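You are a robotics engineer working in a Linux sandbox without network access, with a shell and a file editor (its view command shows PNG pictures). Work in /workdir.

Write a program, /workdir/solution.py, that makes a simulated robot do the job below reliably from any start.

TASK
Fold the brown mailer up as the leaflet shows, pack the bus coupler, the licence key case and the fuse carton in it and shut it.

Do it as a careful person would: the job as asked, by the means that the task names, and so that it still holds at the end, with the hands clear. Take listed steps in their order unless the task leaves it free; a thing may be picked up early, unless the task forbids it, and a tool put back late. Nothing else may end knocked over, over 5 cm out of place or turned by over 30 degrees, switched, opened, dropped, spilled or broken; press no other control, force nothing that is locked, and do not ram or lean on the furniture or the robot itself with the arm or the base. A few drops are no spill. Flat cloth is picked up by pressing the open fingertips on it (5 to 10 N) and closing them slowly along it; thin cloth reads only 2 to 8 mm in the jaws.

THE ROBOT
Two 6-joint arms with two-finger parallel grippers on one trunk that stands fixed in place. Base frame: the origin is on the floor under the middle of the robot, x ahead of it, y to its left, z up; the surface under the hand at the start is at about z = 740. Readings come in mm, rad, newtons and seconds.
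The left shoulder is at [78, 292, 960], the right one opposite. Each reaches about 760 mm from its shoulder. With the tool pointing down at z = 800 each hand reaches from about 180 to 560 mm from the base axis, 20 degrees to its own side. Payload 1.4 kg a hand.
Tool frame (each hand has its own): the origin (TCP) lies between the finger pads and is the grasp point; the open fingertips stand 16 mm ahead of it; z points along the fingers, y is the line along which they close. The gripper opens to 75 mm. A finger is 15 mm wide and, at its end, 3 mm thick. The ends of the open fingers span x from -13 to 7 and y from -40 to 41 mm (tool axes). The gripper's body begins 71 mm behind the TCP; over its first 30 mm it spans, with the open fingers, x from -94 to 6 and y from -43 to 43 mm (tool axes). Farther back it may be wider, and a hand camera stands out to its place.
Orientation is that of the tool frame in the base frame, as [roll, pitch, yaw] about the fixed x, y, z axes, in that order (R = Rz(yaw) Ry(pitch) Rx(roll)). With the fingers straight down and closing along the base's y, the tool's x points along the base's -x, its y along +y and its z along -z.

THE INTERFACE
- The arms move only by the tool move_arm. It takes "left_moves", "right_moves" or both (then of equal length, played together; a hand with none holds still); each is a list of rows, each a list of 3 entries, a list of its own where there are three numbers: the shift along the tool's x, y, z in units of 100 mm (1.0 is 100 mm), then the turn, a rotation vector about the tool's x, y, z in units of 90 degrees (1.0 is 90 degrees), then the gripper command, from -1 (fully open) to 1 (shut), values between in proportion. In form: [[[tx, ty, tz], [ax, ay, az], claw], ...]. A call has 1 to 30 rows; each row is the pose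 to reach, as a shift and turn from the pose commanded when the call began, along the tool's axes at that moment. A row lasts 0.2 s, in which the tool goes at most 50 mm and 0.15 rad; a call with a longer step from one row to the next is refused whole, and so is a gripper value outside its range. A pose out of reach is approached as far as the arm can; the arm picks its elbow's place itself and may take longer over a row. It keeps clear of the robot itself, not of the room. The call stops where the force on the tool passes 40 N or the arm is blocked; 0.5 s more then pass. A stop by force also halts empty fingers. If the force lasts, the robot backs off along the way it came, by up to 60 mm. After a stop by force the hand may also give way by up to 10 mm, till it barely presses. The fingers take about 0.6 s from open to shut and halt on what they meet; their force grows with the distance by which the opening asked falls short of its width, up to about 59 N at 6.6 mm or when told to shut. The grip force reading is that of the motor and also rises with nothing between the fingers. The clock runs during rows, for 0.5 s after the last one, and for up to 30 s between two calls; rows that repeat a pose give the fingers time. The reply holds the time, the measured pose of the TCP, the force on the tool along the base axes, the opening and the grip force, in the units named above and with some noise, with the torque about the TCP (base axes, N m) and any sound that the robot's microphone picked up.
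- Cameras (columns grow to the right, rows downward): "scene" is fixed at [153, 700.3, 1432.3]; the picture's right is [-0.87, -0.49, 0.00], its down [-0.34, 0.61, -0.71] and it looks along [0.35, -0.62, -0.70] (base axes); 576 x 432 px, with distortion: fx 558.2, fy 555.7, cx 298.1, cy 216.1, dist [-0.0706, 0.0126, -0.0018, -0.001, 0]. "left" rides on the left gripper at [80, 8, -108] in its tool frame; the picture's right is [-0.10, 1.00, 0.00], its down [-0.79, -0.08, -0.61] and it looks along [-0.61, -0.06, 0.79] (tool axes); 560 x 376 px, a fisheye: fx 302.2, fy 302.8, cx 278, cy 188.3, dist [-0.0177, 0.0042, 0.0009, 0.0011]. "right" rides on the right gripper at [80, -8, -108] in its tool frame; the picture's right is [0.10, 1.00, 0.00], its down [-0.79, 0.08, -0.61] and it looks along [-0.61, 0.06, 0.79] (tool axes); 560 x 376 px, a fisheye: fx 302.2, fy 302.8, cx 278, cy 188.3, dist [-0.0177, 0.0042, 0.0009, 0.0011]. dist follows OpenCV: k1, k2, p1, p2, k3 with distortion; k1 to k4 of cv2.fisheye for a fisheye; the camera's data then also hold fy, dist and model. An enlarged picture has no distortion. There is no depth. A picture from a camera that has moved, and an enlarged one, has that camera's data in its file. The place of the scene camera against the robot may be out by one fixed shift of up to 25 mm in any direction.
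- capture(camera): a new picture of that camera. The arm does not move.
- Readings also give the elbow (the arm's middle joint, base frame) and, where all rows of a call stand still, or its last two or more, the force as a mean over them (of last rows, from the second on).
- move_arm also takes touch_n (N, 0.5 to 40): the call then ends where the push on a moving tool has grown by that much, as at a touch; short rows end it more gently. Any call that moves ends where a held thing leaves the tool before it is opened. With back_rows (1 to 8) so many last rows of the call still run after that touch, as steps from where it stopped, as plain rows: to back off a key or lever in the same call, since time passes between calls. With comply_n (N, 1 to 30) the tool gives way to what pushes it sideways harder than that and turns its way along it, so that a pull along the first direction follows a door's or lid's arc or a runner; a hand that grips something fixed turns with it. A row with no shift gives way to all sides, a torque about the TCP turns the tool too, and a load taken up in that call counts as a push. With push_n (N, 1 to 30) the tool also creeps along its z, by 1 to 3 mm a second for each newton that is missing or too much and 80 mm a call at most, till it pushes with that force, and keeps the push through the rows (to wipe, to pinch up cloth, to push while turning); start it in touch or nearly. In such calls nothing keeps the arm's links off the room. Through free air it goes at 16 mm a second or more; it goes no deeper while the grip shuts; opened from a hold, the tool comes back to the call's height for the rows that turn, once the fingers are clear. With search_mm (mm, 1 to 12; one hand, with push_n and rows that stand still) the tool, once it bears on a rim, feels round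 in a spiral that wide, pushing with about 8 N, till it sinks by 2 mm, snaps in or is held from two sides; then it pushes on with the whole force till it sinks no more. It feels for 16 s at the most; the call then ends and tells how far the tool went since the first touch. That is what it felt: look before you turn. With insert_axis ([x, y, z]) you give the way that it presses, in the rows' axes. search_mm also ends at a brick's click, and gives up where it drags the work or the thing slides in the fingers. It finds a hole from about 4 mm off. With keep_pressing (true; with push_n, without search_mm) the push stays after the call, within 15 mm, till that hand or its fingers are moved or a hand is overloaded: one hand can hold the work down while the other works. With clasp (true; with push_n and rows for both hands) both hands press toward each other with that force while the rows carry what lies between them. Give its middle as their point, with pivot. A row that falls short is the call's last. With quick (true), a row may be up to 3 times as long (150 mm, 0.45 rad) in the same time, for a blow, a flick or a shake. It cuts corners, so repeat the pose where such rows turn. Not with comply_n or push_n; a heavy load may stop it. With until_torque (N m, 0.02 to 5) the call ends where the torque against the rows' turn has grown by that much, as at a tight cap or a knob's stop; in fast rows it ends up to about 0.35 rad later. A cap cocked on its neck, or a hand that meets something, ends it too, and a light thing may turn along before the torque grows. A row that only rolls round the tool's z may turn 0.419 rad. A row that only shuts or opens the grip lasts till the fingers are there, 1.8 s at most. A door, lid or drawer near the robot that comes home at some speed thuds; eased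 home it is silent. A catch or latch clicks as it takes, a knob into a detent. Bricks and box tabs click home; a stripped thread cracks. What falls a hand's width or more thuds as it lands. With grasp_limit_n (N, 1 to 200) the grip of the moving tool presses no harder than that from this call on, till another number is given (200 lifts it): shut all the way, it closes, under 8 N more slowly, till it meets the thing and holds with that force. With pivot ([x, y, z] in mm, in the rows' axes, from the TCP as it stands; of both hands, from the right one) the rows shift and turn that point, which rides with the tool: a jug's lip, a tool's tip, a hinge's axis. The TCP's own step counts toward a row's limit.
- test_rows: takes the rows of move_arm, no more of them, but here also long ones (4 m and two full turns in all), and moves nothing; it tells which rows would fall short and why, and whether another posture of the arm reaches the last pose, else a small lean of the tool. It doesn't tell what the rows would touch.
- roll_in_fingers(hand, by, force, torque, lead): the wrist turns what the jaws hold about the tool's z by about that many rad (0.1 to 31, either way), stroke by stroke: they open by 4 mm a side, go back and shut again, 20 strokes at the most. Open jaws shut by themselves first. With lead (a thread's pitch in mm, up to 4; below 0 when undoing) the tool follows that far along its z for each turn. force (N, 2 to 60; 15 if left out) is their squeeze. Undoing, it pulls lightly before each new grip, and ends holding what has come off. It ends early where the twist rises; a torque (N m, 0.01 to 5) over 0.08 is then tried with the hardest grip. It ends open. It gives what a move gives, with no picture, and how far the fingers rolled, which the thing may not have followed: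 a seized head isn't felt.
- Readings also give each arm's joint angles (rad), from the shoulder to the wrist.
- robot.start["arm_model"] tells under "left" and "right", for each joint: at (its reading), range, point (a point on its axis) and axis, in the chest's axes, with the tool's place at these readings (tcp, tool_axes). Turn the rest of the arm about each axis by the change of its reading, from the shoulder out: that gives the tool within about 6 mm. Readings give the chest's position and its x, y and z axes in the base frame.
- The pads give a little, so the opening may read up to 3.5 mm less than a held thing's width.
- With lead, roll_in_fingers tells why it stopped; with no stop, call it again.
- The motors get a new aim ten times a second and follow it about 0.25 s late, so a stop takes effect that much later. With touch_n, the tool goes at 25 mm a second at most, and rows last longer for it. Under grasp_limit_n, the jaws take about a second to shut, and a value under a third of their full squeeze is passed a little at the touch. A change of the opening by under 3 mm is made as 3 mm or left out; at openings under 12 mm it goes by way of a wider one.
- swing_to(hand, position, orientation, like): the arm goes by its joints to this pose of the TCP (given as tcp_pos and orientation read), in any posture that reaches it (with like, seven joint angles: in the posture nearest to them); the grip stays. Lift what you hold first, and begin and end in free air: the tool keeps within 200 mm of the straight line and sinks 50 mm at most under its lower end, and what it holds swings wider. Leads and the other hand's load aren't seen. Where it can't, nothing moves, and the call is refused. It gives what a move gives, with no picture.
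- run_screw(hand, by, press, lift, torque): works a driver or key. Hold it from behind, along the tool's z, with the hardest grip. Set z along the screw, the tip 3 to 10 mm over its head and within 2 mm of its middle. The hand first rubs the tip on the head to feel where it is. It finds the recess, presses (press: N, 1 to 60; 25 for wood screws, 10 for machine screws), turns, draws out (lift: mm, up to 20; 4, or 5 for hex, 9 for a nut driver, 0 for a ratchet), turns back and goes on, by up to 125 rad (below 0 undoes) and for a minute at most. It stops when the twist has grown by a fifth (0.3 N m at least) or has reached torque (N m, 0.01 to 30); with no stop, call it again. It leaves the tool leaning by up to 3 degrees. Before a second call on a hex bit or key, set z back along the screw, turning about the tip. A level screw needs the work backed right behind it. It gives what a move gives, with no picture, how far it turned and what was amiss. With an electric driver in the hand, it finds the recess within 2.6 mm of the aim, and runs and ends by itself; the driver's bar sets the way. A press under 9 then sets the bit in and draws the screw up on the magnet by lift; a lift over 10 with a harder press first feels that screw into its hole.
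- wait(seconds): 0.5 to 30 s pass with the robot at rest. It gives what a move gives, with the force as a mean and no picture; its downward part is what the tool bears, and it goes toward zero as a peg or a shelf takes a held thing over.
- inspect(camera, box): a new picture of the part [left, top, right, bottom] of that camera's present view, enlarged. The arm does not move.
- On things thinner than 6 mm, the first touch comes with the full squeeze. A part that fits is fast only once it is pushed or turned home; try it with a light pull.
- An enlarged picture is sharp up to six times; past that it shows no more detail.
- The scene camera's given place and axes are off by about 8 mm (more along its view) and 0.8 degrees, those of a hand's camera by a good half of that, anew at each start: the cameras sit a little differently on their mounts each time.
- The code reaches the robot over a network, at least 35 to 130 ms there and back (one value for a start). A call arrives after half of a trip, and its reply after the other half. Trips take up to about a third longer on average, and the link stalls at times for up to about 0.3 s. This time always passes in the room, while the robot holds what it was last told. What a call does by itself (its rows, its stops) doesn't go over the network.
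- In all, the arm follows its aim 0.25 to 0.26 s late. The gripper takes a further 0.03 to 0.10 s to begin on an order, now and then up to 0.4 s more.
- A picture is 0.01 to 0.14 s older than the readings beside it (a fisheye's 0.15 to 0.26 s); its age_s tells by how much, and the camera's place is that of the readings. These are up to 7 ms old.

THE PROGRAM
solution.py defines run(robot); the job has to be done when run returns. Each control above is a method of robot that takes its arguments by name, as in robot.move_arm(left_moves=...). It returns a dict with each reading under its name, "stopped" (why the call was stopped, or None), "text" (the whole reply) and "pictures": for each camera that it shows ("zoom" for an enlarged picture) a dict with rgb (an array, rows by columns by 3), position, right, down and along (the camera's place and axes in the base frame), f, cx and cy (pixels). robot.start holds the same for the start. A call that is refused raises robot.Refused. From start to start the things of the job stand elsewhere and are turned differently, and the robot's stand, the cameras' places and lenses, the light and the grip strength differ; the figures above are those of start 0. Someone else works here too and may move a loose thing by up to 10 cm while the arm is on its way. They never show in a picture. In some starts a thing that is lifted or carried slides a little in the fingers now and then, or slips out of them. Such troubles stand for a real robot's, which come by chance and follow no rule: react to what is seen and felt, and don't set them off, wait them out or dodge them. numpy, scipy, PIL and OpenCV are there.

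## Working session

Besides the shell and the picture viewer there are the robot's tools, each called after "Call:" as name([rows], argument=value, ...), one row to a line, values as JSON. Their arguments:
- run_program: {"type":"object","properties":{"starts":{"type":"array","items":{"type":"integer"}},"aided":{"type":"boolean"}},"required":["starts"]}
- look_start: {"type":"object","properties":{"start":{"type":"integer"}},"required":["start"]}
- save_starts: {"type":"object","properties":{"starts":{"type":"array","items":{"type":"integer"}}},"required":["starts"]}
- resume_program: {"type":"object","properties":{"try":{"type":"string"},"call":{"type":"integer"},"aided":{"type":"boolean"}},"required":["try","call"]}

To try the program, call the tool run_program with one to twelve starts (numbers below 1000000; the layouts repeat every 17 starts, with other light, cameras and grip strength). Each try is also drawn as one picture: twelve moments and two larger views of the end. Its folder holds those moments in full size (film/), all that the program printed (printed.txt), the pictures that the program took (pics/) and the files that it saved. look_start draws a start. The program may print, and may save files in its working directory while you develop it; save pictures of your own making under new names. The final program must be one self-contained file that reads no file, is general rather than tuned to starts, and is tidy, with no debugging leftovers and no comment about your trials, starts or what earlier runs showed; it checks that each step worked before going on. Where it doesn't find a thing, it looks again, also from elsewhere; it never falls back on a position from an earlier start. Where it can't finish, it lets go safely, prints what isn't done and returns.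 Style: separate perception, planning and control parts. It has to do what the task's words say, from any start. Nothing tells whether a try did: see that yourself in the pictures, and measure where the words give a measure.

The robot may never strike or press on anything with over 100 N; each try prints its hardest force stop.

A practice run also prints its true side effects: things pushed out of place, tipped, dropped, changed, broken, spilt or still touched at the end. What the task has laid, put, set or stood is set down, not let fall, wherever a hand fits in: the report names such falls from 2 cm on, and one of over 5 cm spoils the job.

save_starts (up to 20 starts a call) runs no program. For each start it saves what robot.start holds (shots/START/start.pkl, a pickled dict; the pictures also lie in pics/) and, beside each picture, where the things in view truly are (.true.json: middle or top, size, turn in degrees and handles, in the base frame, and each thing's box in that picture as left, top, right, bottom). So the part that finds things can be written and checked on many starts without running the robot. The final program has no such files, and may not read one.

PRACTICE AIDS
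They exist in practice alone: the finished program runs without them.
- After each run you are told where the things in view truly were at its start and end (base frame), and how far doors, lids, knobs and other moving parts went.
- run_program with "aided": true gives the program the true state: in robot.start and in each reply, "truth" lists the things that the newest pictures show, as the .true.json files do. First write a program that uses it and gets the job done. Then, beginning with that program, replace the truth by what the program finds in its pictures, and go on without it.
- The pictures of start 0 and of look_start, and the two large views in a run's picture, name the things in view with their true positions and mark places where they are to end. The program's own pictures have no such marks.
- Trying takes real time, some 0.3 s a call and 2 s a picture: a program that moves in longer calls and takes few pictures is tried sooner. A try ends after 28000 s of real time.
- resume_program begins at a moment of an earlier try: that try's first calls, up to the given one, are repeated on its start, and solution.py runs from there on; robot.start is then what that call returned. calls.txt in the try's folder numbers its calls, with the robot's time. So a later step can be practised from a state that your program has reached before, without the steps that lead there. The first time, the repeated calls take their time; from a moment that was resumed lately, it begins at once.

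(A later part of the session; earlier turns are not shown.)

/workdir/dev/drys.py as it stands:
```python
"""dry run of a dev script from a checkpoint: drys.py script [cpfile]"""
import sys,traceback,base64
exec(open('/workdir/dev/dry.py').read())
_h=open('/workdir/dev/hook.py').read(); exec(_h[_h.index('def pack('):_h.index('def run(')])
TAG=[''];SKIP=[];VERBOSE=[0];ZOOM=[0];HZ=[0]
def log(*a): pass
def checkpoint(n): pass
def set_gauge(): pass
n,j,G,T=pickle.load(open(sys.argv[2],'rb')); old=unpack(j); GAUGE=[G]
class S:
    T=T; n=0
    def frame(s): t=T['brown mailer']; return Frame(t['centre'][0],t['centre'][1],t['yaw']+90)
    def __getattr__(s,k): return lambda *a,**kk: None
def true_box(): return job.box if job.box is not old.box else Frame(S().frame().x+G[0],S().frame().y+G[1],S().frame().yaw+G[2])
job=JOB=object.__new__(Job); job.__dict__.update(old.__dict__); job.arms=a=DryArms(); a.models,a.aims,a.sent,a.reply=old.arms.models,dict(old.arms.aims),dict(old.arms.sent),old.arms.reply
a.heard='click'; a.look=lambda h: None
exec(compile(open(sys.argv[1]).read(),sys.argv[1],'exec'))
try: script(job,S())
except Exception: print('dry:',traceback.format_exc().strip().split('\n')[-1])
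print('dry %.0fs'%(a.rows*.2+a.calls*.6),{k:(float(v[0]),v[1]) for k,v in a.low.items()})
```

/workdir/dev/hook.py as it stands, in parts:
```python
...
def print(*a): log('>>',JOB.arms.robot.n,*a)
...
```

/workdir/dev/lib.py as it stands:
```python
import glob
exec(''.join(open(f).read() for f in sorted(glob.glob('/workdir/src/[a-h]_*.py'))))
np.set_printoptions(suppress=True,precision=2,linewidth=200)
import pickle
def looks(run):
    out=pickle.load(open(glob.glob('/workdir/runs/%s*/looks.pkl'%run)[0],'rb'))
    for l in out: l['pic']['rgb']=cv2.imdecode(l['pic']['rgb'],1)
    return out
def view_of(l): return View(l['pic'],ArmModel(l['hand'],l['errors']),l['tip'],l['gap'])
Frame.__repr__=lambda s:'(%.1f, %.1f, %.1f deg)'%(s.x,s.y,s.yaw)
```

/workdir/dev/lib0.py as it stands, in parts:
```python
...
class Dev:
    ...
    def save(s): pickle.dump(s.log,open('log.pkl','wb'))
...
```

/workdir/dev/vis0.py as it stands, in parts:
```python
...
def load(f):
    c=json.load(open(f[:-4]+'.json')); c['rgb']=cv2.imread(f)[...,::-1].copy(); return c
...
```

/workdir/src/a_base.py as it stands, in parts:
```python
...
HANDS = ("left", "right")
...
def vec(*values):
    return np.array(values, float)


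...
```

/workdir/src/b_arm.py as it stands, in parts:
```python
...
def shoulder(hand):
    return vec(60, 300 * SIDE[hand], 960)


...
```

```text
truly, at the end (base frame, mm): brown mailer middle [389.0, -7.0, 741.0], turned -86.0 degrees; brown mailer inside top [393.0, -7.0, 743.0], turned -86.0 degrees; licence key case middle [391.0, -9.0, 767.0], turned -84.0 degrees; fuse carton middle [391.0, -10.0, 783.0], turned -84.0 degrees; earplugs middle [302.0, -560.0, 762.0], turned -90.0 degrees; brown mailer left wall top middle [383.0, 78.0, 813.0], turned to 89.3 degrees (shut 90.0, open 0.0); brown mailer right wall top middle [395.0, -92.0, 813.0], turned to 89.1 degrees (shut 90.0, open 0.0); brown mailer left outer wall middle [383.0, 81.0, 777.0], turned to 89.6 degrees (shut 90.0, open 0.0); brown mailer left inner wall middle [383.0, 74.0, 778.0], turned to 90.2 degrees (shut 90.0, open 0.0); brown mailer right outer wall middle [395.0, -95.0, 777.0], turned to 89.6 degrees (shut 90.0, open 0.0); brown mailer left lid wing middle [386.0, 70.0, 784.0], turned to 91.4 degrees (shut 90.0, open 0.0); brown mailer right inner wall middle [395.0, -88.0, 778.0], turned to 90.3 degrees (shut 90.0, open 0.0); brown mailer right lid wing middle [397.0, -83.0, 784.0], turned to 91.6 degrees (shut 90.0, open 0.0); folded blue t-shirt middle [495.0, -512.0, 771.0], turned -89.0 degrees; folded blue t-shirt middle [498.0, -508.0, 750.0], turned -91.0 degrees; brown mailer lid middle [389.0, -7.0, 810.0], turned to 91.6 degrees (shut 90.0, open 0.0)
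truly, parts that move: brown mailer left front ear turns from 90 (shut) to 0 (open) degrees: -0 at the start, -6.3 to 155.3 on the way, 89.5 at the end; brown mailer right inner wall turns from 90 (shut) to 0 (open) degrees: -0 at the start, -0.1 to 111.9 on the way, 90.3 at the end; brown mailer right wall top turns from 90 (shut) to 0 (open) degrees: -0 at the start, -0 to 97.9 on the way, 89.1 at the end; brown mailer left outer wall turns from 90 (shut) to 0 (open) degrees: -0 at the start, -0.1 to 90.3 on the way, 89.6 at the end; brown mailer left wall top turns from 90 (shut) to 0 (open) degrees: -0 at the start, -0 to 97.6 on the way, 89.3 at the end; brown mailer right outer wall turns from 90 (shut) to 0 (open) degrees: -0 at the start, -0 to 90.3 on the way, 89.6 at the end; brown mailer front wall turns from 90 (shut) to 0 (open) degrees: 0 at the start, 0 to 138.1 on the way, 89.3 at the end; brown mailer right back ear turns from 90 (shut) to 0 (open) degrees: 0 at the start, -27.9 to 141.5 on the way, 89.5 at the end
The mailer is folded, packed and shut.

start 106: the program ran to its end; ended at 1006 s after 459 calls; force stops 0; side effects: none; picture: runs/087_start106/film.png
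truly, at the start (base frame, mm): brown mailer middle [416.0, 20.0, 741.0], turned -101.0 degrees; bus coupler middle [386.0, -275.0, 748.0], turned 7.0 degrees; brown mailer inside top [420.0, 19.0, 743.0], turned -101.0 degrees; licence key case middle [608.0, -228.0, 748.0], turned -155.0 degrees; fuse carton middle [596.0, 397.0, 748.0], turned 22.0 degrees; brown mailer left front ear middle [353.0, 142.0, 741.0], turned to -0.0 degrees (shut 90.0, open 0.0); brown mailer front wall middle [331.0, 36.0, 741.0], turned to 0.0 degrees (shut 90.0, open 0.0); brown mailer left outer wall middle [440.0, 141.0, 741.0], turned to -0.0 degrees (shut 90.0, open 0.0); brown mailer left wall top middle [447.0, 179.0, 741.0], turned to -0.0 degrees (shut 90.0, open 0.0); brown mailer right inner wall middle [378.0, -178.0, 741.0], turned to -0.0 degrees (shut 90.0, open 0.0); brown mailer right front ear middle [311.0, -70.0, 741.0], turned to -0.0 degrees (shut 90.0, open 0.0); brown mailer right wall top middle [385.0, -140.0, 741.0], turned to -0.0 degrees (shut 90.0, open 0.0); brown mailer left inner wall middle [454.0, 217.0, 741.0], turned to -0.0 degrees (shut 90.0, open 0.0); brown mailer right outer wall middle [392.0, -102.0, 741.0], turned to -0.0 degrees (shut 90.0, open 0.0); brown mailer left back ear middle [521.0, 109.0, 741.0], turned to 0.0 degrees (shut 90.0, open 0.0); brown mailer back wall middle [502.0, 3.0, 741.0], turned to -0.0 degrees (shut 90.0, open 0.0)
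truly, at the end (base frame, mm): brown mailer middle [394.0, -4.0, 741.0], turned -88.0 degrees; brown mailer inside top [398.0, -4.0, 743.0], turned -88.0 degrees; licence key case middle [399.0, -6.0, 767.0], turned -88.0 degrees; fuse carton middle [399.0, -6.0, 783.0], turned -88.0 degrees; earplugs middle [352.0, -510.0, 762.0], turned -90.0 degrees; brown mailer right wall top middle [398.0, -89.0, 812.0], turned to 90.6 degrees (shut 90.0, open 0.0); brown mailer left wall top middle [391.0, 81.0, 813.0], turned to 89.2 degrees (shut 90.0, open 0.0); brown mailer right outer wall middle [398.0, -93.0, 777.0], turned to 89.6 degrees (shut 90.0, open 0.0); brown mailer right inner wall middle [398.0, -86.0, 778.0], turned to 88.8 degrees (shut 90.0, open 0.0); brown mailer right lid wing middle [400.0, -80.0, 784.0], turned to 91.6 degrees (shut 90.0, open 0.0); brown mailer left outer wall middle [391.0, 84.0, 777.0], turned to 89.6 degrees (shut 90.0, open 0.0); brown mailer left inner wall middle [391.0, 77.0, 778.0], turned to 90.2 degrees (shut 90.0, open 0.0); brown mailer left lid wing middle [393.0, 73.0, 784.0], turned to 90.2 degrees (shut 90.0, open 0.0); folded blue t-shirt middle [545.0, -462.0, 771.0], turned -89.0 degrees; brown mailer lid middle [395.0, -4.0, 810.0], turned to 91.6 degrees (shut 90.0, open 0.0); brown mailer front wall middle [343.0, -7.0, 777.0], turned to 89.3 degrees (shut 90.0, open 0.0)
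truly, parts that move: brown mailer left front ear turns from 90 (shut) to 0 (open) degrees: -0 at the start, -11.4 to 153.9 on the way, 89.5 at the end; brown mailer front wall turns from 90 (shut) to 0 (open) degrees: 0 at the start, 0 to 140.6 on the way, 89.3 at the end; brown mailer left outer wall turns from 90 (shut) to 0 (open) degrees: -0 at the start, -0.1 to 90.3 on the way, 89.6 at the end; brown mailer left wall top turns from 90 (shut) to 0 (open) degrees: -0 at the start, -0 to 96.2 on the way, 89.2 at the end; brown mailer right inner wall turns from 90 (shut) to 0 (open) degrees: -0 at the start, -0 to 111.1 on the way, 88.8 at the end; brown mailer right front ear turns from 90 (shut) to 0 (open) degrees: -0 at the start, -11.4 to 153.6 on the way, 89.5 at the end; brown mailer right wall top turns from 90 (shut) to 0 (open) degrees: -0 at the start, -0 to 97.8 on the way, 90.6 at the end; brown mailer left inner wall turns from 90 (shut) to 0 (open) degrees: -0 at the start, -0 to 110.9 on the way, 90.2 at the end
The mailer is folded, packed and shut.

start 107: the program ran to its end; ended at 1067 s after 485 calls; force stops 0; side effects: none; picture: runs/087_start107/film.png
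truly, at the start (base frame, mm): brown mailer middle [418.0, 130.0, 741.0], turned -155.0 degrees; bus coupler middle [353.0, -191.0, 748.0], turned 147.0 degrees; brown mailer inside top [420.0, 126.0, 743.0], turned -155.0 degrees; licence key case middle [563.0, -192.0, 748.0], turned 76.0 degrees; fuse carton middle [636.0, 337.0, 748.0], turned -41.0 degrees; brown mailer front wall middle [381.0, 208.0, 741.0], turned to 0.0 degrees (shut 90.0, open 0.0); brown mailer right front ear middle [284.0, 161.0, 741.0], turned to -0.0 degrees (shut 90.0, open 0.0); brown mailer right outer wall middle [306.0, 76.0, 741.0], turned to -0.0 degrees (shut 90.0, open 0.0); brown mailer right wall top middle [271.0, 60.0, 741.0], turned to -0.0 degrees (shut 90.0, open 0.0); brown mailer back wall middle [456.0, 51.0, 741.0], turned to -0.0 degrees (shut 90.0, open 0.0); brown mailer left front ear middle [479.0, 253.0, 741.0], turned to -0.0 degrees (shut 90.0, open 0.0); brown mailer right back ear middle [358.0, 6.0, 741.0], turned to 0.0 degrees (shut 90.0, open 0.0); brown mailer right inner wall middle [237.0, 43.0, 741.0], turned to -0.0 degrees (shut 90.0, open 0.0); brown mailer left outer wall middle [530.0, 183.0, 741.0], turned to -0.0 degrees (shut 90.0, open 0.0); brown mailer right lid wing middle [399.0, -70.0, 741.0], turned to 0.0 degrees (shut 90.0, open 0.0); brown mailer left back ear middle [552.0, 99.0, 741.0], turned to 0.0 degrees (shut 90.0, open 0.0)
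truly, at the end (base frame, mm): brown mailer middle [389.0, -1.0, 741.0], turned -85.0 degrees; bus coupler middle [397.0, -3.0, 751.0], turned -87.0 degrees; licence key case middle [395.0, -8.0, 767.0], turned 93.0 degrees; fuse carton middle [392.0, 7.0, 783.0], turned -84.0 degrees; earplugs middle [302.0, -460.0, 762.0], turned -90.0 degrees; brown mailer left wall top middle [382.0, 84.0, 813.0], turned to 89.2 degrees (shut 90.0, open 0.0); brown mailer right wall top middle [395.0, -85.0, 813.0], turned to 89.2 degrees (shut 90.0, open 0.0); folded blue t-shirt middle [496.0, -412.0, 771.0], turned -89.0 degrees; brown mailer left outer wall middle [381.0, 88.0, 777.0], turned to 89.6 degrees (shut 90.0, open 0.0); folded blue t-shirt middle [498.0, -408.0, 750.0], turned -91.0 degrees; brown mailer right outer wall middle [396.0, -89.0, 777.0], turned to 89.6 degrees (shut 90.0, open 0.0); brown mailer left inner wall middle [382.0, 81.0, 778.0], turned to 90.2 degrees (shut 90.0, open 0.0); brown mailer left lid wing middle [385.0, 76.0, 784.0], turned to 91.7 degrees (shut 90.0, open 0.0); brown mailer right inner wall middle [395.0, -82.0, 778.0], turned to 90.2 degrees (shut 90.0, open 0.0); brown mailer right lid wing middle [397.0, -77.0, 784.0], turned to 89.7 degrees (shut 90.0, open 0.0); brown mailer front wall middle [337.0, -5.0, 777.0], turned to 89.3 degrees (shut 90.0, open 0.0)
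truly, parts that move: brown mailer front wall turns from 90 (shut) to 0 (open) degrees: 0 at the start, 0 to 139.4 on the way, 89.3 at the end; brown mailer right front ear turns from 90 (shut) to 0 (open) degrees: -0 at the start, -8.9 to 150.7 on the way, 89.5 at the end; brown mailer right outer wall turns from 90 (shut) to 0 (open) degrees: -0 at the start, -0 to 90.3 on the way, 89.6 at the end; brown mailer right wall top turns from 90 (shut) to 0 (open) degrees: -0 at the start, -0 to 97.9 on the way, 89.2 at the end; brown mailer back wall turns from 90 (shut) to 0 (open) degrees: -0 at the start, -0 to 147.1 on the way, 91 at the end; brown mailer left front ear turns from 90 (shut) to 0 (open) degrees: -0 at the start, -8.9 to 154.7 on the way, 89.5 at the end; brown mailer right back ear turns from 90 (shut) to 0 (open) degrees: 0 at the start, -27.9 to 147.1 on the way, 89.5 at the end; brown mailer right inner wall turns from 90 (shut) to 0 (open) degrees: -0 at the start, -0 to 111.5 on the way, 90.2 at the end
The mailer is folded, packed and shut.

start 108: the program ran to its end; ended at 1030 s after 489 calls; force stops 0; side effects: none; picture: runs/087_start108/film.png
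truly, at the start (base frame, mm): brown mailer middle [346.0, 41.0, 741.0], turned -66.0 degrees; bus coupler middle [350.0, -237.0, 748.0], turned -165.0 degrees; brown mailer inside top [350.0, 43.0, 743.0], turned -66.0 degrees; licence key case middle [571.0, -109.0, 748.0], turned 35.0 degrees; fuse carton middle [446.0, 302.0, 748.0], turned 32.0 degrees; brown mailer right inner wall middle [428.0, -142.0, 741.0], turned to -0.0 degrees (shut 90.0, open 0.0); brown mailer right wall top middle [413.0, -107.0, 741.0], turned to -0.0 degrees (shut 90.0, open 0.0); brown mailer right front ear middle [312.0, -92.0, 741.0], turned to -0.0 degrees (shut 90.0, open 0.0); brown mailer right outer wall middle [397.0, -72.0, 741.0], turned to -0.0 degrees (shut 90.0, open 0.0); brown mailer left outer wall middle [295.0, 154.0, 741.0], turned to -0.0 degrees (shut 90.0, open 0.0); brown mailer left wall top middle [279.0, 190.0, 741.0], turned to -0.0 degrees (shut 90.0, open 0.0); brown mailer left front ear middle [224.0, 104.0, 741.0], turned to -0.0 degrees (shut 90.0, open 0.0); brown mailer left back ear middle [380.0, 174.0, 741.0], turned to 0.0 degrees (shut 90.0, open 0.0); brown mailer left inner wall middle [264.0, 224.0, 741.0], turned to -0.0 degrees (shut 90.0, open 0.0); brown mailer right back ear middle [468.0, -22.0, 741.0], turned to 0.0 degrees (shut 90.0, open 0.0); brown mailer front wall middle [267.0, 5.0, 741.0], turned to 0.0 degrees (shut 90.0, open 0.0)
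truly, at the end (base frame, mm): brown mailer middle [385.0, -2.0, 741.0], turned -85.0 degrees; bus coupler middle [392.0, 3.0, 751.0], turned -85.0 degrees; licence key case middle [390.0, -4.0, 767.0], turned 95.0 degrees; fuse carton middle [386.0, 2.0, 783.0], turned -85.0 degrees; earplugs middle [252.0, -510.0, 762.0], turned -90.0 degrees; folded blue t-shirt middle [445.0, -462.0, 771.0], turned -89.0 degrees; brown mailer right wall top middle [393.0, -87.0, 813.0], turned to 89.2 degrees (shut 90.0, open 0.0); brown mailer left wall top middle [378.0, 83.0, 813.0], turned to 89.8 degrees (shut 90.0, open 0.0); folded blue t-shirt middle [448.0, -458.0, 750.0], turned -91.0 degrees; brown mailer left front ear middle [349.0, 80.0, 776.0], turned to 89.5 degrees (shut 90.0, open 0.0); brown mailer right outer wall middle [393.0, -90.0, 777.0], turned to 89.6 degrees (shut 90.0, open 0.0); brown mailer left outer wall middle [377.0, 86.0, 777.0], turned to 89.6 degrees (shut 90.0, open 0.0); brown mailer right inner wall middle [392.0, -83.0, 778.0], turned to 90.2 degrees (shut 90.0, open 0.0); brown mailer right lid wing middle [394.0, -77.0, 784.0], turned to 92.8 degrees (shut 90.0, open 0.0); brown mailer left inner wall middle [378.0, 79.0, 778.0], turned to 89.6 degrees (shut 90.0, open 0.0); brown mailer left lid wing middle [381.0, 74.0, 784.0], turned to 92.4 degrees (shut 90.0, open 0.0)
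truly, parts that move: brown mailer right inner wall turns from 90 (shut) to 0 (open) degrees: -0 at the start, -0 to 111.4 on the way, 90.2 at the end; brown mailer right wall top turns from 90 (shut) to 0 (open) degrees: -0 at the start, -0 to 93.6 on the way, 89.2 at the end; brown mailer right front ear turns from 90 (shut) to 0 (open) degrees: -0 at the start, -0 to 153.1 on the way, 89.5 at the end; brown mailer right outer wall turns from 90 (shut) to 0 (open) degrees: -0 at the start, -0 to 90.3 on the way, 89.6 at the end; brown mailer left outer wall turns from 90 (shut) to 0 (open) degrees: -0 at the start, -0 to 90.3 on the way, 89.6 at the end; brown mailer left wall top turns from 90 (shut) to 0 (open) degrees: -0 at the start, -0 to 92.3 on the way, 89.8 at the end; brown mailer left front ear turns from 90 (shut) to 0 (open) degrees: -0 at the start, -0 to 155.9 on the way, 89.5 at the end; brown mailer left back ear turns from 90 (shut) to 0 (open) degrees: 0 at the start, -25.1 to 151.5 on the way, 89.5 at the end
The mailer is folded, packed and shut.

start 109: the program ran to its end; ended at 971 s after 450 calls; force stops 0; side effects: none; picture: runs/087_start109/film.png
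truly, at the start (base frame, mm): brown mailer middle [434.0, -3.0, 741.0], turned -60.0 degrees; bus coupler middle [348.0, -296.0, 748.0], turned 136.0 degrees; brown mailer inside top [438.0, -1.0, 743.0], turned -60.0 degrees; licence key case middle [646.0, -298.0, 748.0], turned -129.0 degrees; fuse carton middle [598.0, 267.0, 748.0], turned -44.0 degrees; brown mailer right front ear middle [413.0, -139.0, 741.0], turned to -0.0 degrees (shut 90.0, open 0.0); brown mailer right inner wall middle [534.0, -178.0, 741.0], turned to -0.0 degrees (shut 90.0, open 0.0); brown mailer right wall top middle [515.0, -145.0, 741.0], turned to -0.0 degrees (shut 90.0, open 0.0); brown mailer right outer wall middle [496.0, -111.0, 741.0], turned to -0.0 degrees (shut 90.0, open 0.0); brown mailer front wall middle [359.0, -46.0, 741.0], turned to 0.0 degrees (shut 90.0, open 0.0); yellow plug-in fuse middle [595.0, 600.0, 754.0], turned -98.0 degrees; black terminal plug middle [615.0, 532.0, 751.0], turned -96.0 degrees; brown mailer right back ear middle [562.0, -54.0, 741.0], turned to 0.0 degrees (shut 90.0, open 0.0); folded blue t-shirt middle [545.0, -512.0, 771.0], turned -89.0 degrees; earplugs middle [352.0, -560.0, 762.0], turned -90.0 degrees; folded blue t-shirt middle [548.0, -508.0, 750.0], turned -91.0 degrees
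truly, at the end (base frame, mm): brown mailer middle [403.0, 2.0, 741.0], turned -86.0 degrees; brown mailer inside top [407.0, 2.0, 743.0], turned -86.0 degrees; licence key case middle [409.0, 2.0, 767.0], turned -86.0 degrees; fuse carton middle [407.0, 0.0, 783.0], turned -86.0 degrees; brown mailer left wall top middle [398.0, 87.0, 813.0], turned to 89.2 degrees (shut 90.0, open 0.0); brown mailer right wall top middle [409.0, -83.0, 813.0], turned to 89.5 degrees (shut 90.0, open 0.0); earplugs middle [352.0, -560.0, 762.0], turned -90.0 degrees; brown mailer left outer wall middle [397.0, 90.0, 777.0], turned to 89.6 degrees (shut 90.0, open 0.0); brown mailer right outer wall middle [409.0, -86.0, 777.0], turned to 89.6 degrees (shut 90.0, open 0.0); brown mailer left inner wall middle [398.0, 83.0, 778.0], turned to 90.2 degrees (shut 90.0, open 0.0); brown mailer left lid wing middle [400.0, 78.0, 784.0], turned to 91.9 degrees (shut 90.0, open 0.0); brown mailer right inner wall middle [409.0, -79.0, 778.0], turned to 89.9 degrees (shut 90.0, open 0.0); brown mailer right lid wing middle [411.0, -74.0, 784.0], turned to 91.5 degrees (shut 90.0, open 0.0); brown mailer front wall middle [352.0, -1.0, 777.0], turned to 89.3 degrees (shut 90.0, open 0.0); brown mailer tuck flap middle [355.0, -1.0, 776.0], turned to 88.1 degrees (shut 90.0, open 0.0); brown mailer lid middle [404.0, 2.0, 810.0], turned to 91.6 degrees (shut 90.0, open 0.0)
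truly, parts that move: brown mailer right front ear turns from 90 (shut) to 0 (open) degrees: -0 at the start, -9.3 to 149.8 on the way, 89.4 at the end; brown mailer right inner wall turns from 90 (shut) to 0 (open) degrees: -0 at the start, -0 to 111 on the way, 89.9 at the end; brown mailer right wall top turns from 90 (shut) to 0 (open) degrees: -0 at the start, -0 to 96.7 on the way, 89.5 at the end; brown mailer right outer wall turns from 90 (shut) to 0 (open) degrees: -0 at the start, -0 to 90.3 on the way, 89.6 at the end; brown mailer front wall turns from 90 (shut) to 0 (open) degrees: 0 at the start, 0 to 139.6 on the way, 89.3 at the end; brown mailer right back ear turns from 90 (shut) to 0 (open) degrees: 0 at the start, -25.6 to 148.2 on the way, 89.5 at the end; brown mailer left inner wall turns from 90 (shut) to 0 (open) degrees: -0 at the start, -0 to 110.9 on the way, 90.2 at the end; brown mailer left wall top turns from 90 (shut) to 0 (open) degrees: -0 at the start, -0 to 95.1 on the way, 89.2 at the end
The mailer is folded, packed and shut.

start 110: the program ran to its end; ended at 978 s after 462 calls; force stops 0; side effects: none; picture: runs/087_start110/film.png
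truly, at the start (base frame, mm): brown mailer middle [350.0, -95.0, 741.0], turned -68.0 degrees; bus coupler middle [263.0, -373.0, 748.0], turned 20.0 degrees; brown mailer inside top [354.0, -94.0, 743.0], turned -68.0 degrees; licence key case middle [538.0, -314.0, 748.0], turned 62.0 degrees; fuse carton middle [331.0, 236.0, 748.0], turned 119.0 degrees; brown mailer left outer wall middle [304.0, 20.0, 741.0], turned to -0.0 degrees (shut 90.0, open 0.0); brown mailer left front ear middle [230.0, -27.0, 741.0], turned to -0.0 degrees (shut 90.0, open 0.0); brown mailer left wall top middle [289.0, 56.0, 741.0], turned to -0.0 degrees (shut 90.0, open 0.0); brown mailer right front ear middle [311.0, -227.0, 741.0], turned to -0.0 degrees (shut 90.0, open 0.0); brown mailer right wall top middle [411.0, -246.0, 741.0], turned to -0.0 degrees (shut 90.0, open 0.0); brown mailer right outer wall middle [396.0, -210.0, 741.0], turned to -0.0 degrees (shut 90.0, open 0.0); brown mailer right inner wall middle [425.0, -281.0, 741.0], turned to -0.0 degrees (shut 90.0, open 0.0); brown mailer left inner wall middle [275.0, 91.0, 741.0], turned to -0.0 degrees (shut 90.0, open 0.0); brown mailer left back ear middle [389.0, 37.0, 741.0], turned to 0.0 degrees (shut 90.0, open 0.0); brown mailer front wall middle [270.0, -128.0, 741.0], turned to 0.0 degrees (shut 90.0, open 0.0); brown mailer right back ear middle [470.0, -163.0, 741.0], turned to 0.0 degrees (shut 90.0, open 0.0)
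truly, at the end (base frame, mm): brown mailer middle [386.0, 3.0, 741.0], turned -88.0 degrees; brown mailer inside top [390.0, 3.0, 743.0], turned -88.0 degrees; licence key case middle [389.0, 3.0, 767.0], turned 93.0 degrees; fuse carton middle [392.0, -4.0, 783.0], turned 93.0 degrees; brown mailer left wall top middle [382.0, 88.0, 813.0], turned to 88.0 degrees (shut 90.0, open 0.0); brown mailer right wall top middle [389.0, -82.0, 812.0], turned to 90.7 degrees (shut 90.0, open 0.0); brown mailer left outer wall middle [382.0, 92.0, 777.0], turned to 89.6 degrees (shut 90.0, open 0.0); brown mailer left inner wall middle [383.0, 85.0, 778.0], turned to 91.4 degrees (shut 90.0, open 0.0); brown mailer left lid wing middle [385.0, 79.0, 784.0], turned to 92.6 degrees (shut 90.0, open 0.0); folded blue t-shirt middle [395.0, -562.0, 771.0], turned -89.0 degrees; brown mailer right outer wall middle [389.0, -85.0, 777.0], turned to 89.6 degrees (shut 90.0, open 0.0); black terminal plug middle [465.0, 482.0, 751.0], turned -96.0 degrees; brown mailer right inner wall middle [389.0, -78.0, 778.0], turned to 88.7 degrees (shut 90.0, open 0.0); brown mailer right lid wing middle [391.0, -73.0, 784.0], turned to 91.7 degrees (shut 90.0, open 0.0); folded blue t-shirt middle [398.0, -558.0, 750.0], turned -91.0 degrees; earplugs middle [202.0, -610.0, 762.0], turned -90.0 degrees
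truly, parts that move: brown mailer left outer wall turns from 90 (shut) to 0 (open) degrees: -0 at the start, -0 to 90.3 on the way, 89.6 at the end; brown mailer left front ear turns from 90 (shut) to 0 (open) degrees: -0 at the start, -12.1 to 153.3 on the way, 89.5 at the end; brown mailer left wall top turns from 90 (shut) to 0 (open) degrees: -0 at the start, -0 to 92.6 on the way, 88 at the end; brown mailer right front ear turns from 90 (shut) to 0 (open) degrees: -0 at the start, -12.1 to 153.7 on the way, 89.5 at the end; brown mailer right wall top turns from 90 (shut) to 0 (open) degrees: -0 at the start, -0 to 93.6 on the way, 90.7 at the end; brown mailer right outer wall turns from 90 (shut) to 0 (open) degrees: -0 at the start, -0 to 90.3 on the way, 89.6 at the end; brown mailer right inner wall turns from 90 (shut) to 0 (open) degrees: -0 at the start, -0 to 111.5 on the way, 88.7 at the end; brown mailer left inner wall turns from 90 (shut) to 0 (open) degrees: -0 at the start, -0 to 111.7 on the way, 91.4 at the end
The mailer is folded, packed and shut.

start 111: the program ran to its end; ended at 962 s after 451 calls; force stops 0; side effects: none; picture: runs/087_start111/film.png
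truly, at the start (base frame, mm): brown mailer middle [403.0, 153.0, 741.0], turned -62.0 degrees; bus coupler middle [359.0, -181.0, 748.0], turned -37.0 degrees; brown mailer inside top [407.0, 155.0, 743.0], turned -62.0 degrees; licence key case middle [547.0, -155.0, 748.0], turned -163.0 degrees; fuse carton middle [697.0, 395.0, 748.0], turned 154.0 degrees; brown mailer left outer wall middle [345.0, 262.0, 741.0], turned to -0.0 degrees (shut 90.0, open 0.0); brown mailer left front ear middle [277.0, 208.0, 741.0], turned to -0.0 degrees (shut 90.0, open 0.0); brown mailer left wall top middle [326.0, 297.0, 741.0], turned to -0.0 degrees (shut 90.0, open 0.0); brown mailer front wall middle [327.0, 112.0, 741.0], turned to 0.0 degrees (shut 90.0, open 0.0); brown mailer left inner wall middle [309.0, 330.0, 741.0], turned to -0.0 degrees (shut 90.0, open 0.0); brown mailer right front ear middle [379.0, 18.0, 741.0], turned to -0.0 degrees (shut 90.0, open 0.0); brown mailer left back ear middle [428.0, 288.0, 741.0], turned to 0.0 degrees (shut 90.0, open 0.0); brown mailer back wall middle [480.0, 194.0, 741.0], turned to -0.0 degrees (shut 90.0, open 0.0); brown mailer left lid wing middle [506.0, 325.0, 741.0], turned to 0.0 degrees (shut 90.0, open 0.0); brown mailer right outer wall middle [462.0, 44.0, 741.0], turned to -0.0 degrees (shut 90.0, open 0.0); brown mailer right wall top middle [480.0, 9.0, 741.0], turned to -0.0 degrees (shut 90.0, open 0.0)
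truly, at the end (base frame, mm): brown mailer middle [402.0, -5.0, 741.0], turned -86.0 degrees; bus coupler middle [410.0, -5.0, 751.0], turned 93.0 degrees; fuse carton middle [403.0, 2.0, 783.0], turned 94.0 degrees; earplugs middle [302.0, -460.0, 762.0], turned -90.0 degrees; folded blue t-shirt middle [496.0, -412.0, 771.0], turned -89.0 degrees; brown mailer right wall top middle [407.0, -90.0, 813.0], turned to 88.5 degrees (shut 90.0, open 0.0); brown mailer left wall top middle [396.0, 80.0, 813.0], turned to 90.3 degrees (shut 90.0, open 0.0); folded blue t-shirt middle [498.0, -408.0, 750.0], turned -91.0 degrees; brown mailer right outer wall middle [407.0, -93.0, 777.0], turned to 89.6 degrees (shut 90.0, open 0.0); brown mailer left outer wall middle [396.0, 84.0, 777.0], turned to 89.6 degrees (shut 90.0, open 0.0); brown mailer right inner wall middle [407.0, -86.0, 778.0], turned to 90.9 degrees (shut 90.0, open 0.0); brown mailer right lid wing middle [409.0, -81.0, 784.0], turned to 91.1 degrees (shut 90.0, open 0.0); brown mailer left inner wall middle [397.0, 76.0, 778.0], turned to 89.2 degrees (shut 90.0, open 0.0); brown mailer left lid wing middle [399.0, 72.0, 784.0], turned to 90.9 degrees (shut 90.0, open 0.0); brown mailer lid middle [402.0, -5.0, 810.0], turned to 91.6 degrees (shut 90.0, open 0.0); brown mailer front wall middle [350.0, -8.0, 777.0], turned to 89.3 degrees (shut 90.0, open 0.0)
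truly, parts that move: brown mailer left outer wall turns from 90 (shut) to 0 (open) degrees: -0 at the start, -0 to 90.3 on the way, 89.6 at the end; brown mailer left front ear turns from 90 (shut) to 0 (open) degrees: -0 at the start, -9.9 to 158.5 on the way, 89.5 at the end; brown mailer left wall top turns from 90 (shut) to 0 (open) degrees: -0 at the start, -0 to 97.6 on the way, 90.3 at the end; brown mailer front wall turns from 90 (shut) to 0 (open) degrees: 0 at the start, 0 to 139.9 on the way, 89.3 at the end; brown mailer left inner wall turns from 90 (shut) to 0 (open) degrees: -0 at the start, -0 to 111.1 on the way, 89.2 at the end; brown mailer right front ear turns from 90 (shut) to 0 (open) degrees: -0 at the start, -9.9 to 150.3 on the way, 89.5 at the end; brown mailer left back ear turns from 90 (shut) to 0 (open) degrees: 0 at the start, -26.8 to 147.7 on the way, 89.5 at the end; brown mailer back wall turns from 90 (shut) to 0 (open) degrees: -0 at the start, -0 to 146.3 on the way, 91 at the end
The mailer is folded, packed and shut.
```

```bash
cd /workdir; cp -r src bak/src_087; cp solution.py bak/solution_087.py
ls runs/087_start100 runs/087_start100/film; tail -22 runs/087_start100/calls.txt; ls runs/087_start100/pics | tail -12
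```

```text
runs/087_start100:
calls.txt
film
film.png
pics
printed.txt
solution.py

runs/087_start100/film:
00_0s.png
01_13s.png
02_21s.png
03_35s.png
04_42s.png
05_57s.png
06_63s.png
07_75s.png
08_83s.png
09_108s.png
10_116s.png
11_126s.png
46 74.7 s capture
47 77.6 s move_arm
48 82.8 s move_arm
49 82.9 s capture
50 83.0 s capture
51 84.9 s move_arm
52 85.0 s capture
53 85.1 s capture
54 87.0 s move_arm
55 87.1 s capture
56 87.2 s capture
57 90.5 s move_arm
58 108.2 s move_arm
59 108.3 s capture
60 110.1 s move_arm
61 112.5 s move_arm
62 115.9 s move_arm
63 117.9 s move_arm
64 119.2 s move_arm
65 120.6 s move_arm
66 122.8 s move_arm
67 125.8 s move_arm
062_right.json
062_right.png
064_left.json
064_left.png
065_right.json
065_right.png
067_left.json
067_left.png
068_right.json
068_right.png
073_right.json
073_right.png
```

View /workdir/runs/087_start100/film.png

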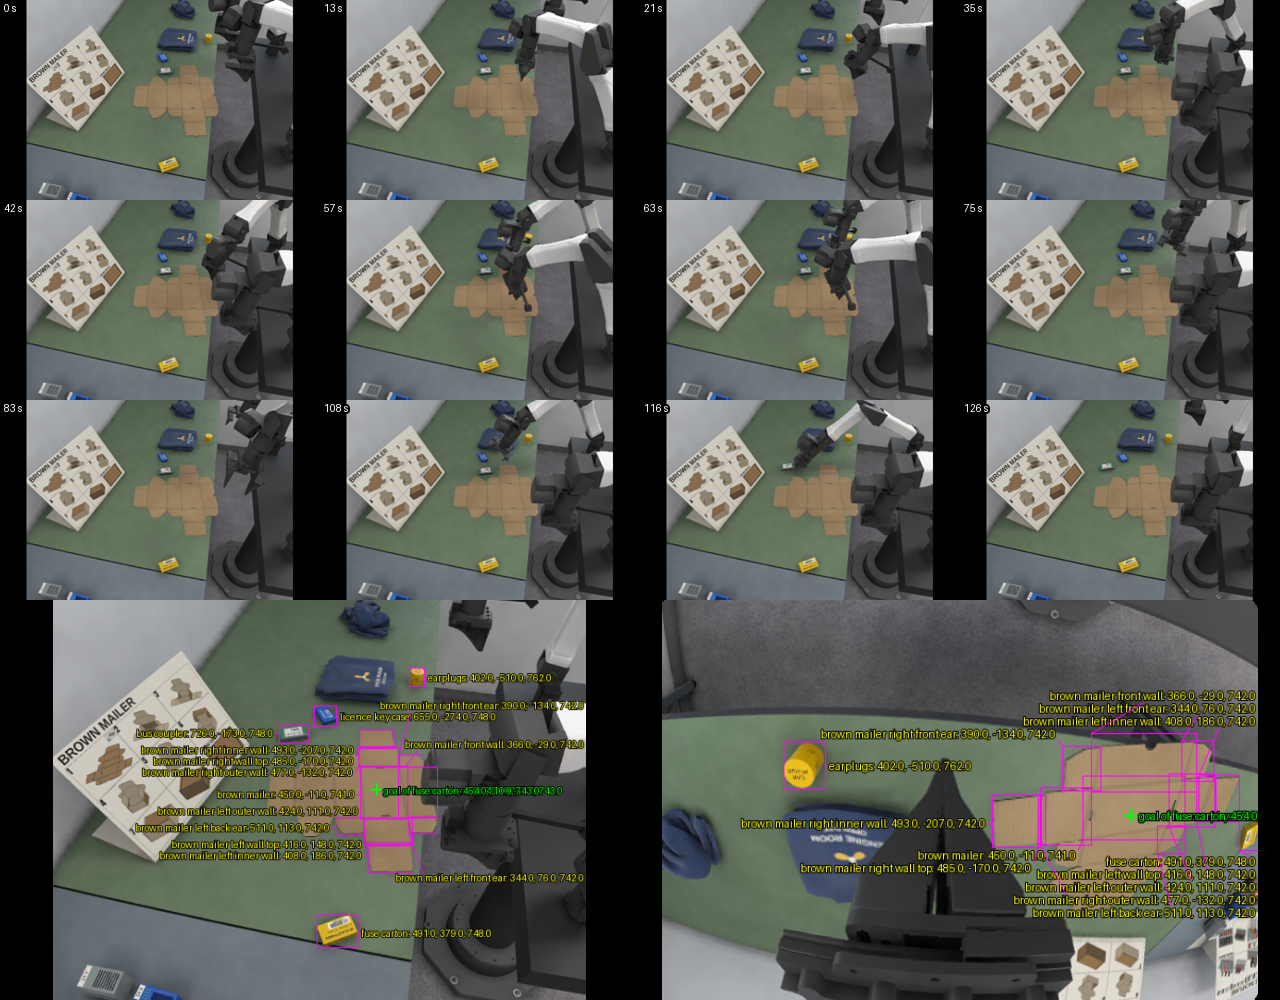

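```bash
cd /workdir/dev; cat > t19.py <<'E'
import sys
exec(open('/workdir/dev/lib.py').read())
np.set_printoptions(precision=0)
rows=[]
for d in sorted(glob.glob('/workdir/runs/08[146]_*')):
    L=pickle.load(open(d+'/log.pkl','rb'))
    for k,r in L:
        for h in HANDS:
            F=vec(*r[h+'_force']); p=vec(*r[h+'_tcp_pos']); q=vec(*r[h+'_joint angles'])
            rows.append((np.linalg.norm(F),d[-11:],k,h,p,F,q,np.linalg.norm((p-shoulder(h))[:2])))
rows.sort(key=lambda r:-r[0])
far=[r for r in rows if r[-1]>560]
print(len(rows),len(far))
for r in far[:25]: print('%.0f'%r[0],*r[1:6],np.array2string(r[6],precision=2),'%.0f'%r[7])
print()
for r in rows[:25]: print('%.0f'%r[0],*r[1:6],np.array2string(r[6],precision=2),'%.0f'%r[7])
E
python3 t19.py; head -3 ../runs/081_start32/out.txt | cut -c1-400;  head -3 ../runs/086_start66/out.txt | cut -c1-400
```

```text
27762 171
11 081_start32 298 right [ 654. -173.  862.] [-11.  -2.  -0.] [ 0.18  1.16  0.    0.57  0.83  1.42 -0.12] 608
11 081_start32 293 right [ 656. -174.  818.] [-10.  -3.  -0.] [ 0.2   1.18  0.    0.69  0.69  1.49 -0.14] 609
11 086_start65 320 left [630. 267. 856.] [-10.   1.  -2.] [0.1  1.07 0.   0.72 0.92 1.89 0.62] 571
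10 086_start66 334 right [ 648. -156.  860.] [-10.  -2.  -2.] [ 0.21  1.14  0.    0.61  0.82  1.44 -0.09] 605
10 084_start43 347 left [626. 358. 814.] [-10.  -2.  -0.] [-0.16  1.04  0.    0.98  0.65  1.26 -0.41] 569
10 081_start26 340 left [630. 358. 858.] [10.  1.  0.] [-0.16  1.04  0.    0.79  0.84  1.26 -0.41] 573
9 081_start32 296 right [ 656. -172.  764.] [-9. -2.  1.] [ 0.2   1.24  0.    0.79  0.53  1.49 -0.14] 610
9 086_start65 62 left [619. 265. 768.] [-8. -1.  4.] [ 0.14  0.98  0.    1.33  0.34  1.59 -1.16] 561
9 086_start65 315 left [634. 266. 817.] [-9.  2.  1.] [0.11 1.09 0.   0.86 0.75 1.89 0.62] 575
9 081_start26 335 left [630. 358. 817.] [-9. -1.  1.] [-0.17  1.05  0.    0.94  0.67  1.25 -0.41] 573
9 086_start52 92 right [ 601. -131.  772.] [-6. -2.  6.] [ 0.37  0.99  0.    1.28  0.34  1.6  -0.91] 567
9 081_start26 336 left [631. 359. 798.] [-8. -2.  1.] [-0.16  1.08  0.    0.95  0.62  1.25 -0.41] 574
8 086_start52 383 right [ 633. -203.  859.] [-8. -1. -1.] [ 0.13  1.01  0.    0.85  0.75  1.38 -0.27] 581
8 081_start26 305 right [ 632. -218.  789.] [-8. -2.  1.] [ 0.13  1.08  0.    0.99  0.55  1.47 -0.18] 578
8 086_start60 73 right [ 614. -216.  784.] [ 7.  2. -3.] [ 0.23  0.92  0.    1.39  0.28  1.61 -1.08] 560
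8 084_start35 71 right [ 602. -134.  772.] [-5. -2.  6.] [ 0.37  0.99  0.    1.28  0.33  1.6  -0.91] 567
8 084_start35 100 right [533.  44. 850.] [-5. -6.  1.] [ 0.7   0.85  0.    1.28  0.28  1.74 -0.29] 585
8 081_start32 60 right [ 608. -154.  804.] [-7. -3.  2.] [ 0.34  0.91  0.    1.32  0.35  1.61 -0.99] 567
8 081_start23 360 left [633. 336. 761.] [-3. -1.  7.] [ 0.03  1.01  0.    1.33  0.28  1.62 -1.38] 574
8 086_start56 371 left [630. 334. 794.] [-8. -1.  1.] [ 0.03  0.93  0.    1.36  0.32  1.61 -1.27] 571
8 081_start32 315 right [ 648. -272.  804.] [-7. -0.  2.] [ 0.13  0.93  0.    1.35  0.22  1.61 -1.23] 588
7 086_start66 60 right [ 609. -150.  805.] [-7. -2.  1.] [ 0.34  0.92  0.    1.31  0.35  1.61 -0.98] 569
7 086_start66 351 right [ 650. -279.  805.] [-7. -0.  1.] [ 0.12  0.93  0.    1.35  0.21  1.6  -1.24] 590
7 081_start26 338 left [630. 358. 760.] [ 7.  2. -1.] [-0.16  1.13  0.    1.01  0.51  1.25 -0.41] 573
7 084_start39 397 left [630. 335. 797.] [-7.  1.  1.] [ 0.02  0.93  0.    1.34  0.34  1.61 -1.28] 571

30 086_start67 284 left [401.  78. 772.] [-3. -0. 30.] [ 0.72  0.53  0.    2.24 -0.24  2.05  0.56] 407
29 084_start35 296 right [408. -81. 777.] [-10.  -4.  27.] [ 0.69  0.51  0.    2.23 -0.23  2.01  0.52] 411
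29 086_start67 285 left [401.  78. 772.] [-3.  0. 29.] [ 0.71  0.53  0.    2.24 -0.24  2.05  0.56] 407
28 084_start41 245 left [404.  87. 772.] [-8.  4. 26.] [ 0.69  0.53  0.    2.21 -0.17  2.02  0.51] 405
27 086_start51 223 left [402.  76. 781.] [-9.  3. 25.] [ 0.71  0.49  0.    2.25 -0.24  2.05  0.61] 409
27 086_start67 283 left [402.  78. 777.] [-5.  2. 26.] [ 0.72  0.51  0.    2.24 -0.24  2.07  0.56] 407
27 081_start32 264 right [423. -85. 779.] [-9. -3. 25.] [ 0.66  0.53  0.    2.18 -0.21  2.    0.46] 422
26 084_start40 163 left [343.  47. 758.] [ 1.  1. 26.] [0.72 0.75 0.   1.7  0.64 1.69 0.59] 380
26 086_start67 286 right [342. -48. 795.] [ 0.  1. 26.] [ 0.66  0.46  0.    2.07  0.3   1.2  -0.89] 378
26 086_start67 290 right [341. -48. 794.] [-0.  1. 26.] [ 0.66  0.45  0.    2.07  0.3   1.2  -0.89] 377
26 086_start57 154 left [342.  44. 758.] [-0.  2. 26.] [0.72 0.74 0.   1.71 0.62 1.68 0.6 ] 381
26 086_start67 287 left [396.  72. 766.] [ 2. -5. 25.] [ 0.71  0.54  0.    2.21 -0.19  2.    0.56] 406
26 081_start23 170 left [384.  47. 758.] [ 0. -0. 26.] [0.65 0.85 0.   1.51 0.71 1.67 0.54] 411
25 086_start67 287 right [342. -48. 795.] [ 1.  1. 25.] [ 0.66  0.46  0.    2.07  0.3   1.2  -0.89] 378
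25 086_start57 160 left [342.  45. 758.] [-0.  1. 25.] [0.72 0.75 0.   1.71 0.62 1.68 0.6 ] 380
25 086_start67 288 right [341. -48. 794.] [ 1.  0. 25.] [ 0.66  0.46  0.    2.07  0.3   1.2  -0.89] 377
25 081_start22 157 left [351.  38. 758.] [-0. -0. 25.] [0.7  0.75 0.   1.71 0.58 1.67 0.69] 392
25 086_start67 379 left [337.  49. 796.] [ 1. -1. 25.] [ 0.67  0.43  0.    2.1   0.27  1.24 -0.83] 373
25 086_start67 285 right [342. -48. 795.] [ 2.  0. 25.] [ 0.66  0.46  0.    2.07  0.3   1.2  -0.89] 378
25 086_start67 289 right [341. -48. 794.] [ 2.  1. 25.] [ 0.66  0.45  0.    2.07  0.3   1.2  -0.89] 377
25 081_start19 162 left [353.  25. 758.] [ 1.  0. 25.] [0.73 0.74 0.   1.71 0.54 1.69 0.7 ] 402
25 081_start22 158 left [351.  38. 758.] [ 0. -1. 25.] [0.7  0.75 0.   1.71 0.58 1.67 0.69] 392
25 086_start56 170 left [382.  36. 757.] [-0.  0. 25.] [0.66 0.83 0.   1.56 0.65 1.67 0.63] 416
25 084_start39 293 left [403.  86. 763.] [-3.  1. 25.] [ 0.69  0.56  0.    2.2  -0.18  2.03  0.54] 405
25 086_start67 380 left [336.  49. 796.] [ 0. -1. 25.] [ 0.67  0.43  0.    2.1   0.27  1.24 -0.83] 373
gauge [ 3.5  0.3 -0.3]
[14, 2, 2, 2, 2] Route(via=(453.4, -10.5, 12.3 deg), sideways=(430.0, 10.0, 90.0 deg), ahead=(410.0, 0.0, 0.0 deg)) {'bus coupler': (700.0, -200.0, 18.0 deg), 'licence key case': (654.0, -278.0, -54.0 deg), 'fuse carton': (492.0, 382.0, 34.0 deg)}
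== make_room 103 t=201
layout 15
gauge [2.6 0.3 0.5]
[14, 2, 2, 2, 2] Route(via=(453.2, -10.4, 12.4 deg), sideways=(430.0, 10.0, 90.0 deg), ahead=(408.0, 0.0, 0.0 deg)) {'bus coupler': (696.0, -204.0, 18.0 deg), 'licence key case': (651.0, -278.0, -54.0 deg), 'fuse carton': (492.0, 382.0, 34.0 deg)}
```

```bash
cd /workdir; python3 -c "
from PIL import Image
a=[Image.open('runs/087_start100/film/%s.png'%n).convert('RGB') for n in ('09_108s','10_116s')]
print(a[0].size)
b=Image.open('runs/087_start100/pics/073_right.png').convert('RGB')
W=Image.new('RGB',(a[0].width*2+b.width,a[0].height)); W.paste(a[0],(0,0)); W.paste(a[1],(a[0].width,0)); W.paste(b,(2*a[0].width,0)); W.save('tmp/a.png')"
```

```text
(640, 400)
```

View /workdir/tmp/a.png

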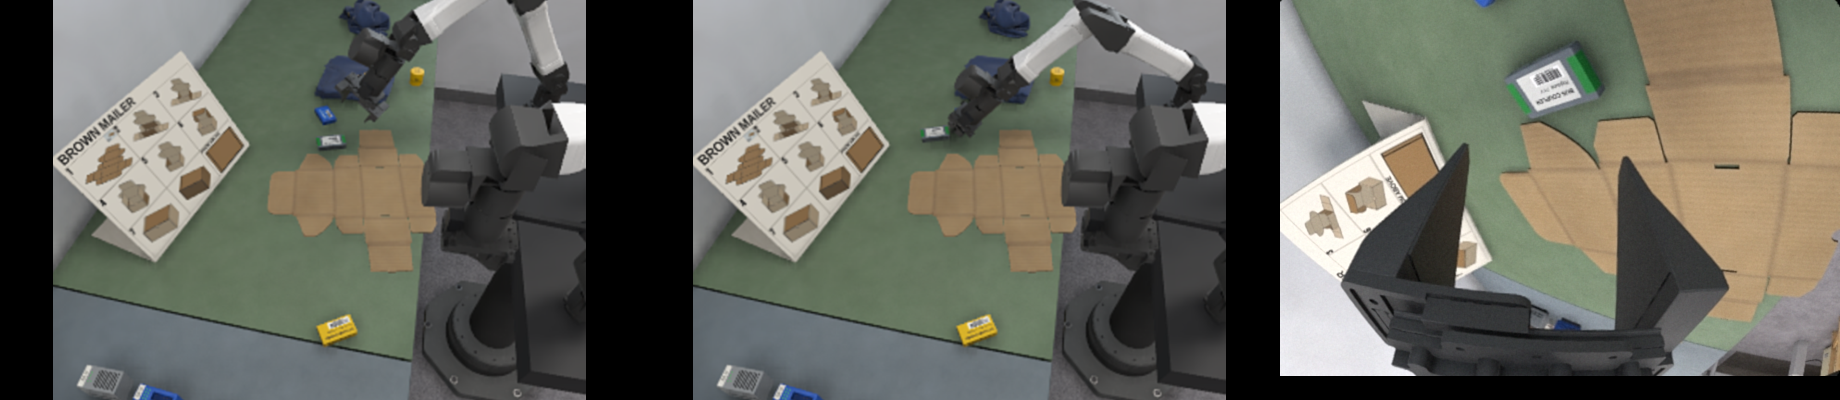

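```bash
cd /workdir/dev; cat s2.py; sed -n 88,140p hook.py; cat build.py
```

```text
def script(job,spy): stages(job,spy,ALL)
    global JOB
    spy=Spy(robot); JOB=Job(spy)
    if STATE:
        n,j,GAUGE[0],T=pickle.loads(base64.b64decode(STATE)); old=unpack(j); JOB.arms.__dict__.update({k:v for k,v in old.arms.__dict__.items() if k!='robot'})
        JOB.__dict__.update({k:v for k,v in old.__dict__.items() if k!='arms'}); spy.n=n; spy.T={**T,**spy.T}
    try: script(JOB,spy)
    except Exception: log('FAIL',spy.n,traceback.format_exc().strip().split('\n')[-1],[(f.name,f.lineno) for f in traceback.extract_tb(__import__('sys').exc_info()[2])][-5:])
    pickle.dump(spy.L,open('log.pkl','wb')); pickle.dump(LOOKS,open('looks.pkl','wb'))
def short(n): return {'front':'F','back':'B','lid':'L','tuck':'T'}.get(n,''.join(w[0] for w in n.split()))
def true_angles(spy): return {n[13:].replace('wall top','top').replace('lid wing','wing').replace(' wall','').replace(' flap',''):t['now'] for n,t in spy.T.items() if 'now' in t}
_observe=Job.observe
def spy_observe(self,hand,creases=()):
    r=self.arms.robot; TAG[0]='obs'; v=_observe(self,hand,creases); TAG[0]=''; b=self.box; A=true_angles(r)
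    t=true_box() if GAUGE[0] and r.T else b
    log('obs',r.n,hand[0],'%.0f,%.0f,%.0f'%(b.x,b.y,b.yaw),'e%.0f,%.0f,%.0f'%(b.x-t.x,b.y-t.y,wrap(b.yaw-t.yaw)),' '.join('%s%.0f/%.0f'%(short(c),self.angles[c],A.get(c,-99)) for c in dict.fromkeys(['back','front','lid',*creases])))
    return v
Job.observe=spy_observe
def print(*a): log('>>',JOB.arms.robot.n,*a)
_letgo=Job.let_go
def spy_letgo(self):
    import sys; log('let_go',self.arms.robot.n,str(sys.exc_info()[1])[:90]); _letgo(self)
Job.let_go=spy_letgo
def stages(job,spy,names):
    for n in names:
        getattr(job,n)()
        if n=='make_room':
            job.slide_blank(job.route.sideways); set_gauge(); log([len(g) for g in job.groups],job.route,job.things)
        if n=='pack_things': log(*[job.box.to_local(spy.T[k]['centre']) for k in THINGS if k in spy.T])
        checkpoint(n)
ALL='make_room raise_ends turn_in_ears roll_sides pack_things fold_flaps shut'.split()
Frame.__repr__=lambda s:'(%.1f, %.1f, %.1f deg)'%(s.x,s.y,s.yaw)
"""build.py script.py [RUN[_startS] checkpoint]"""
import sys,glob,base64,pickle
src=''.join(open(f).read() for f in sorted(glob.glob('/workdir/src/[a-h]_*.py')))
state=None
if len(sys.argv)>2:
    f=sorted(glob.glob('/workdir/runs/%s*/cp_%s.pkl'%(sys.argv[2].zfill(3),sys.argv[3])))[0]; b=open(f,'rb').read(); state=base64.b64encode(b).decode()
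    print('resume',f.split('/')[3],pickle.loads(b)[0])
out=src+open('/workdir/dev/hook.py').read()+'\nSTATE=%r\n'%state+open(sys.argv[1]).read()
compile(out,'s','exec'); open('/workdir/solution.py','w').write(out)
if len(sys.argv)>2:
    import subprocess; sys.stdout.flush(); subprocess.run(['python3','/workdir/dev/drys.py',sys.argv[1],f])
```

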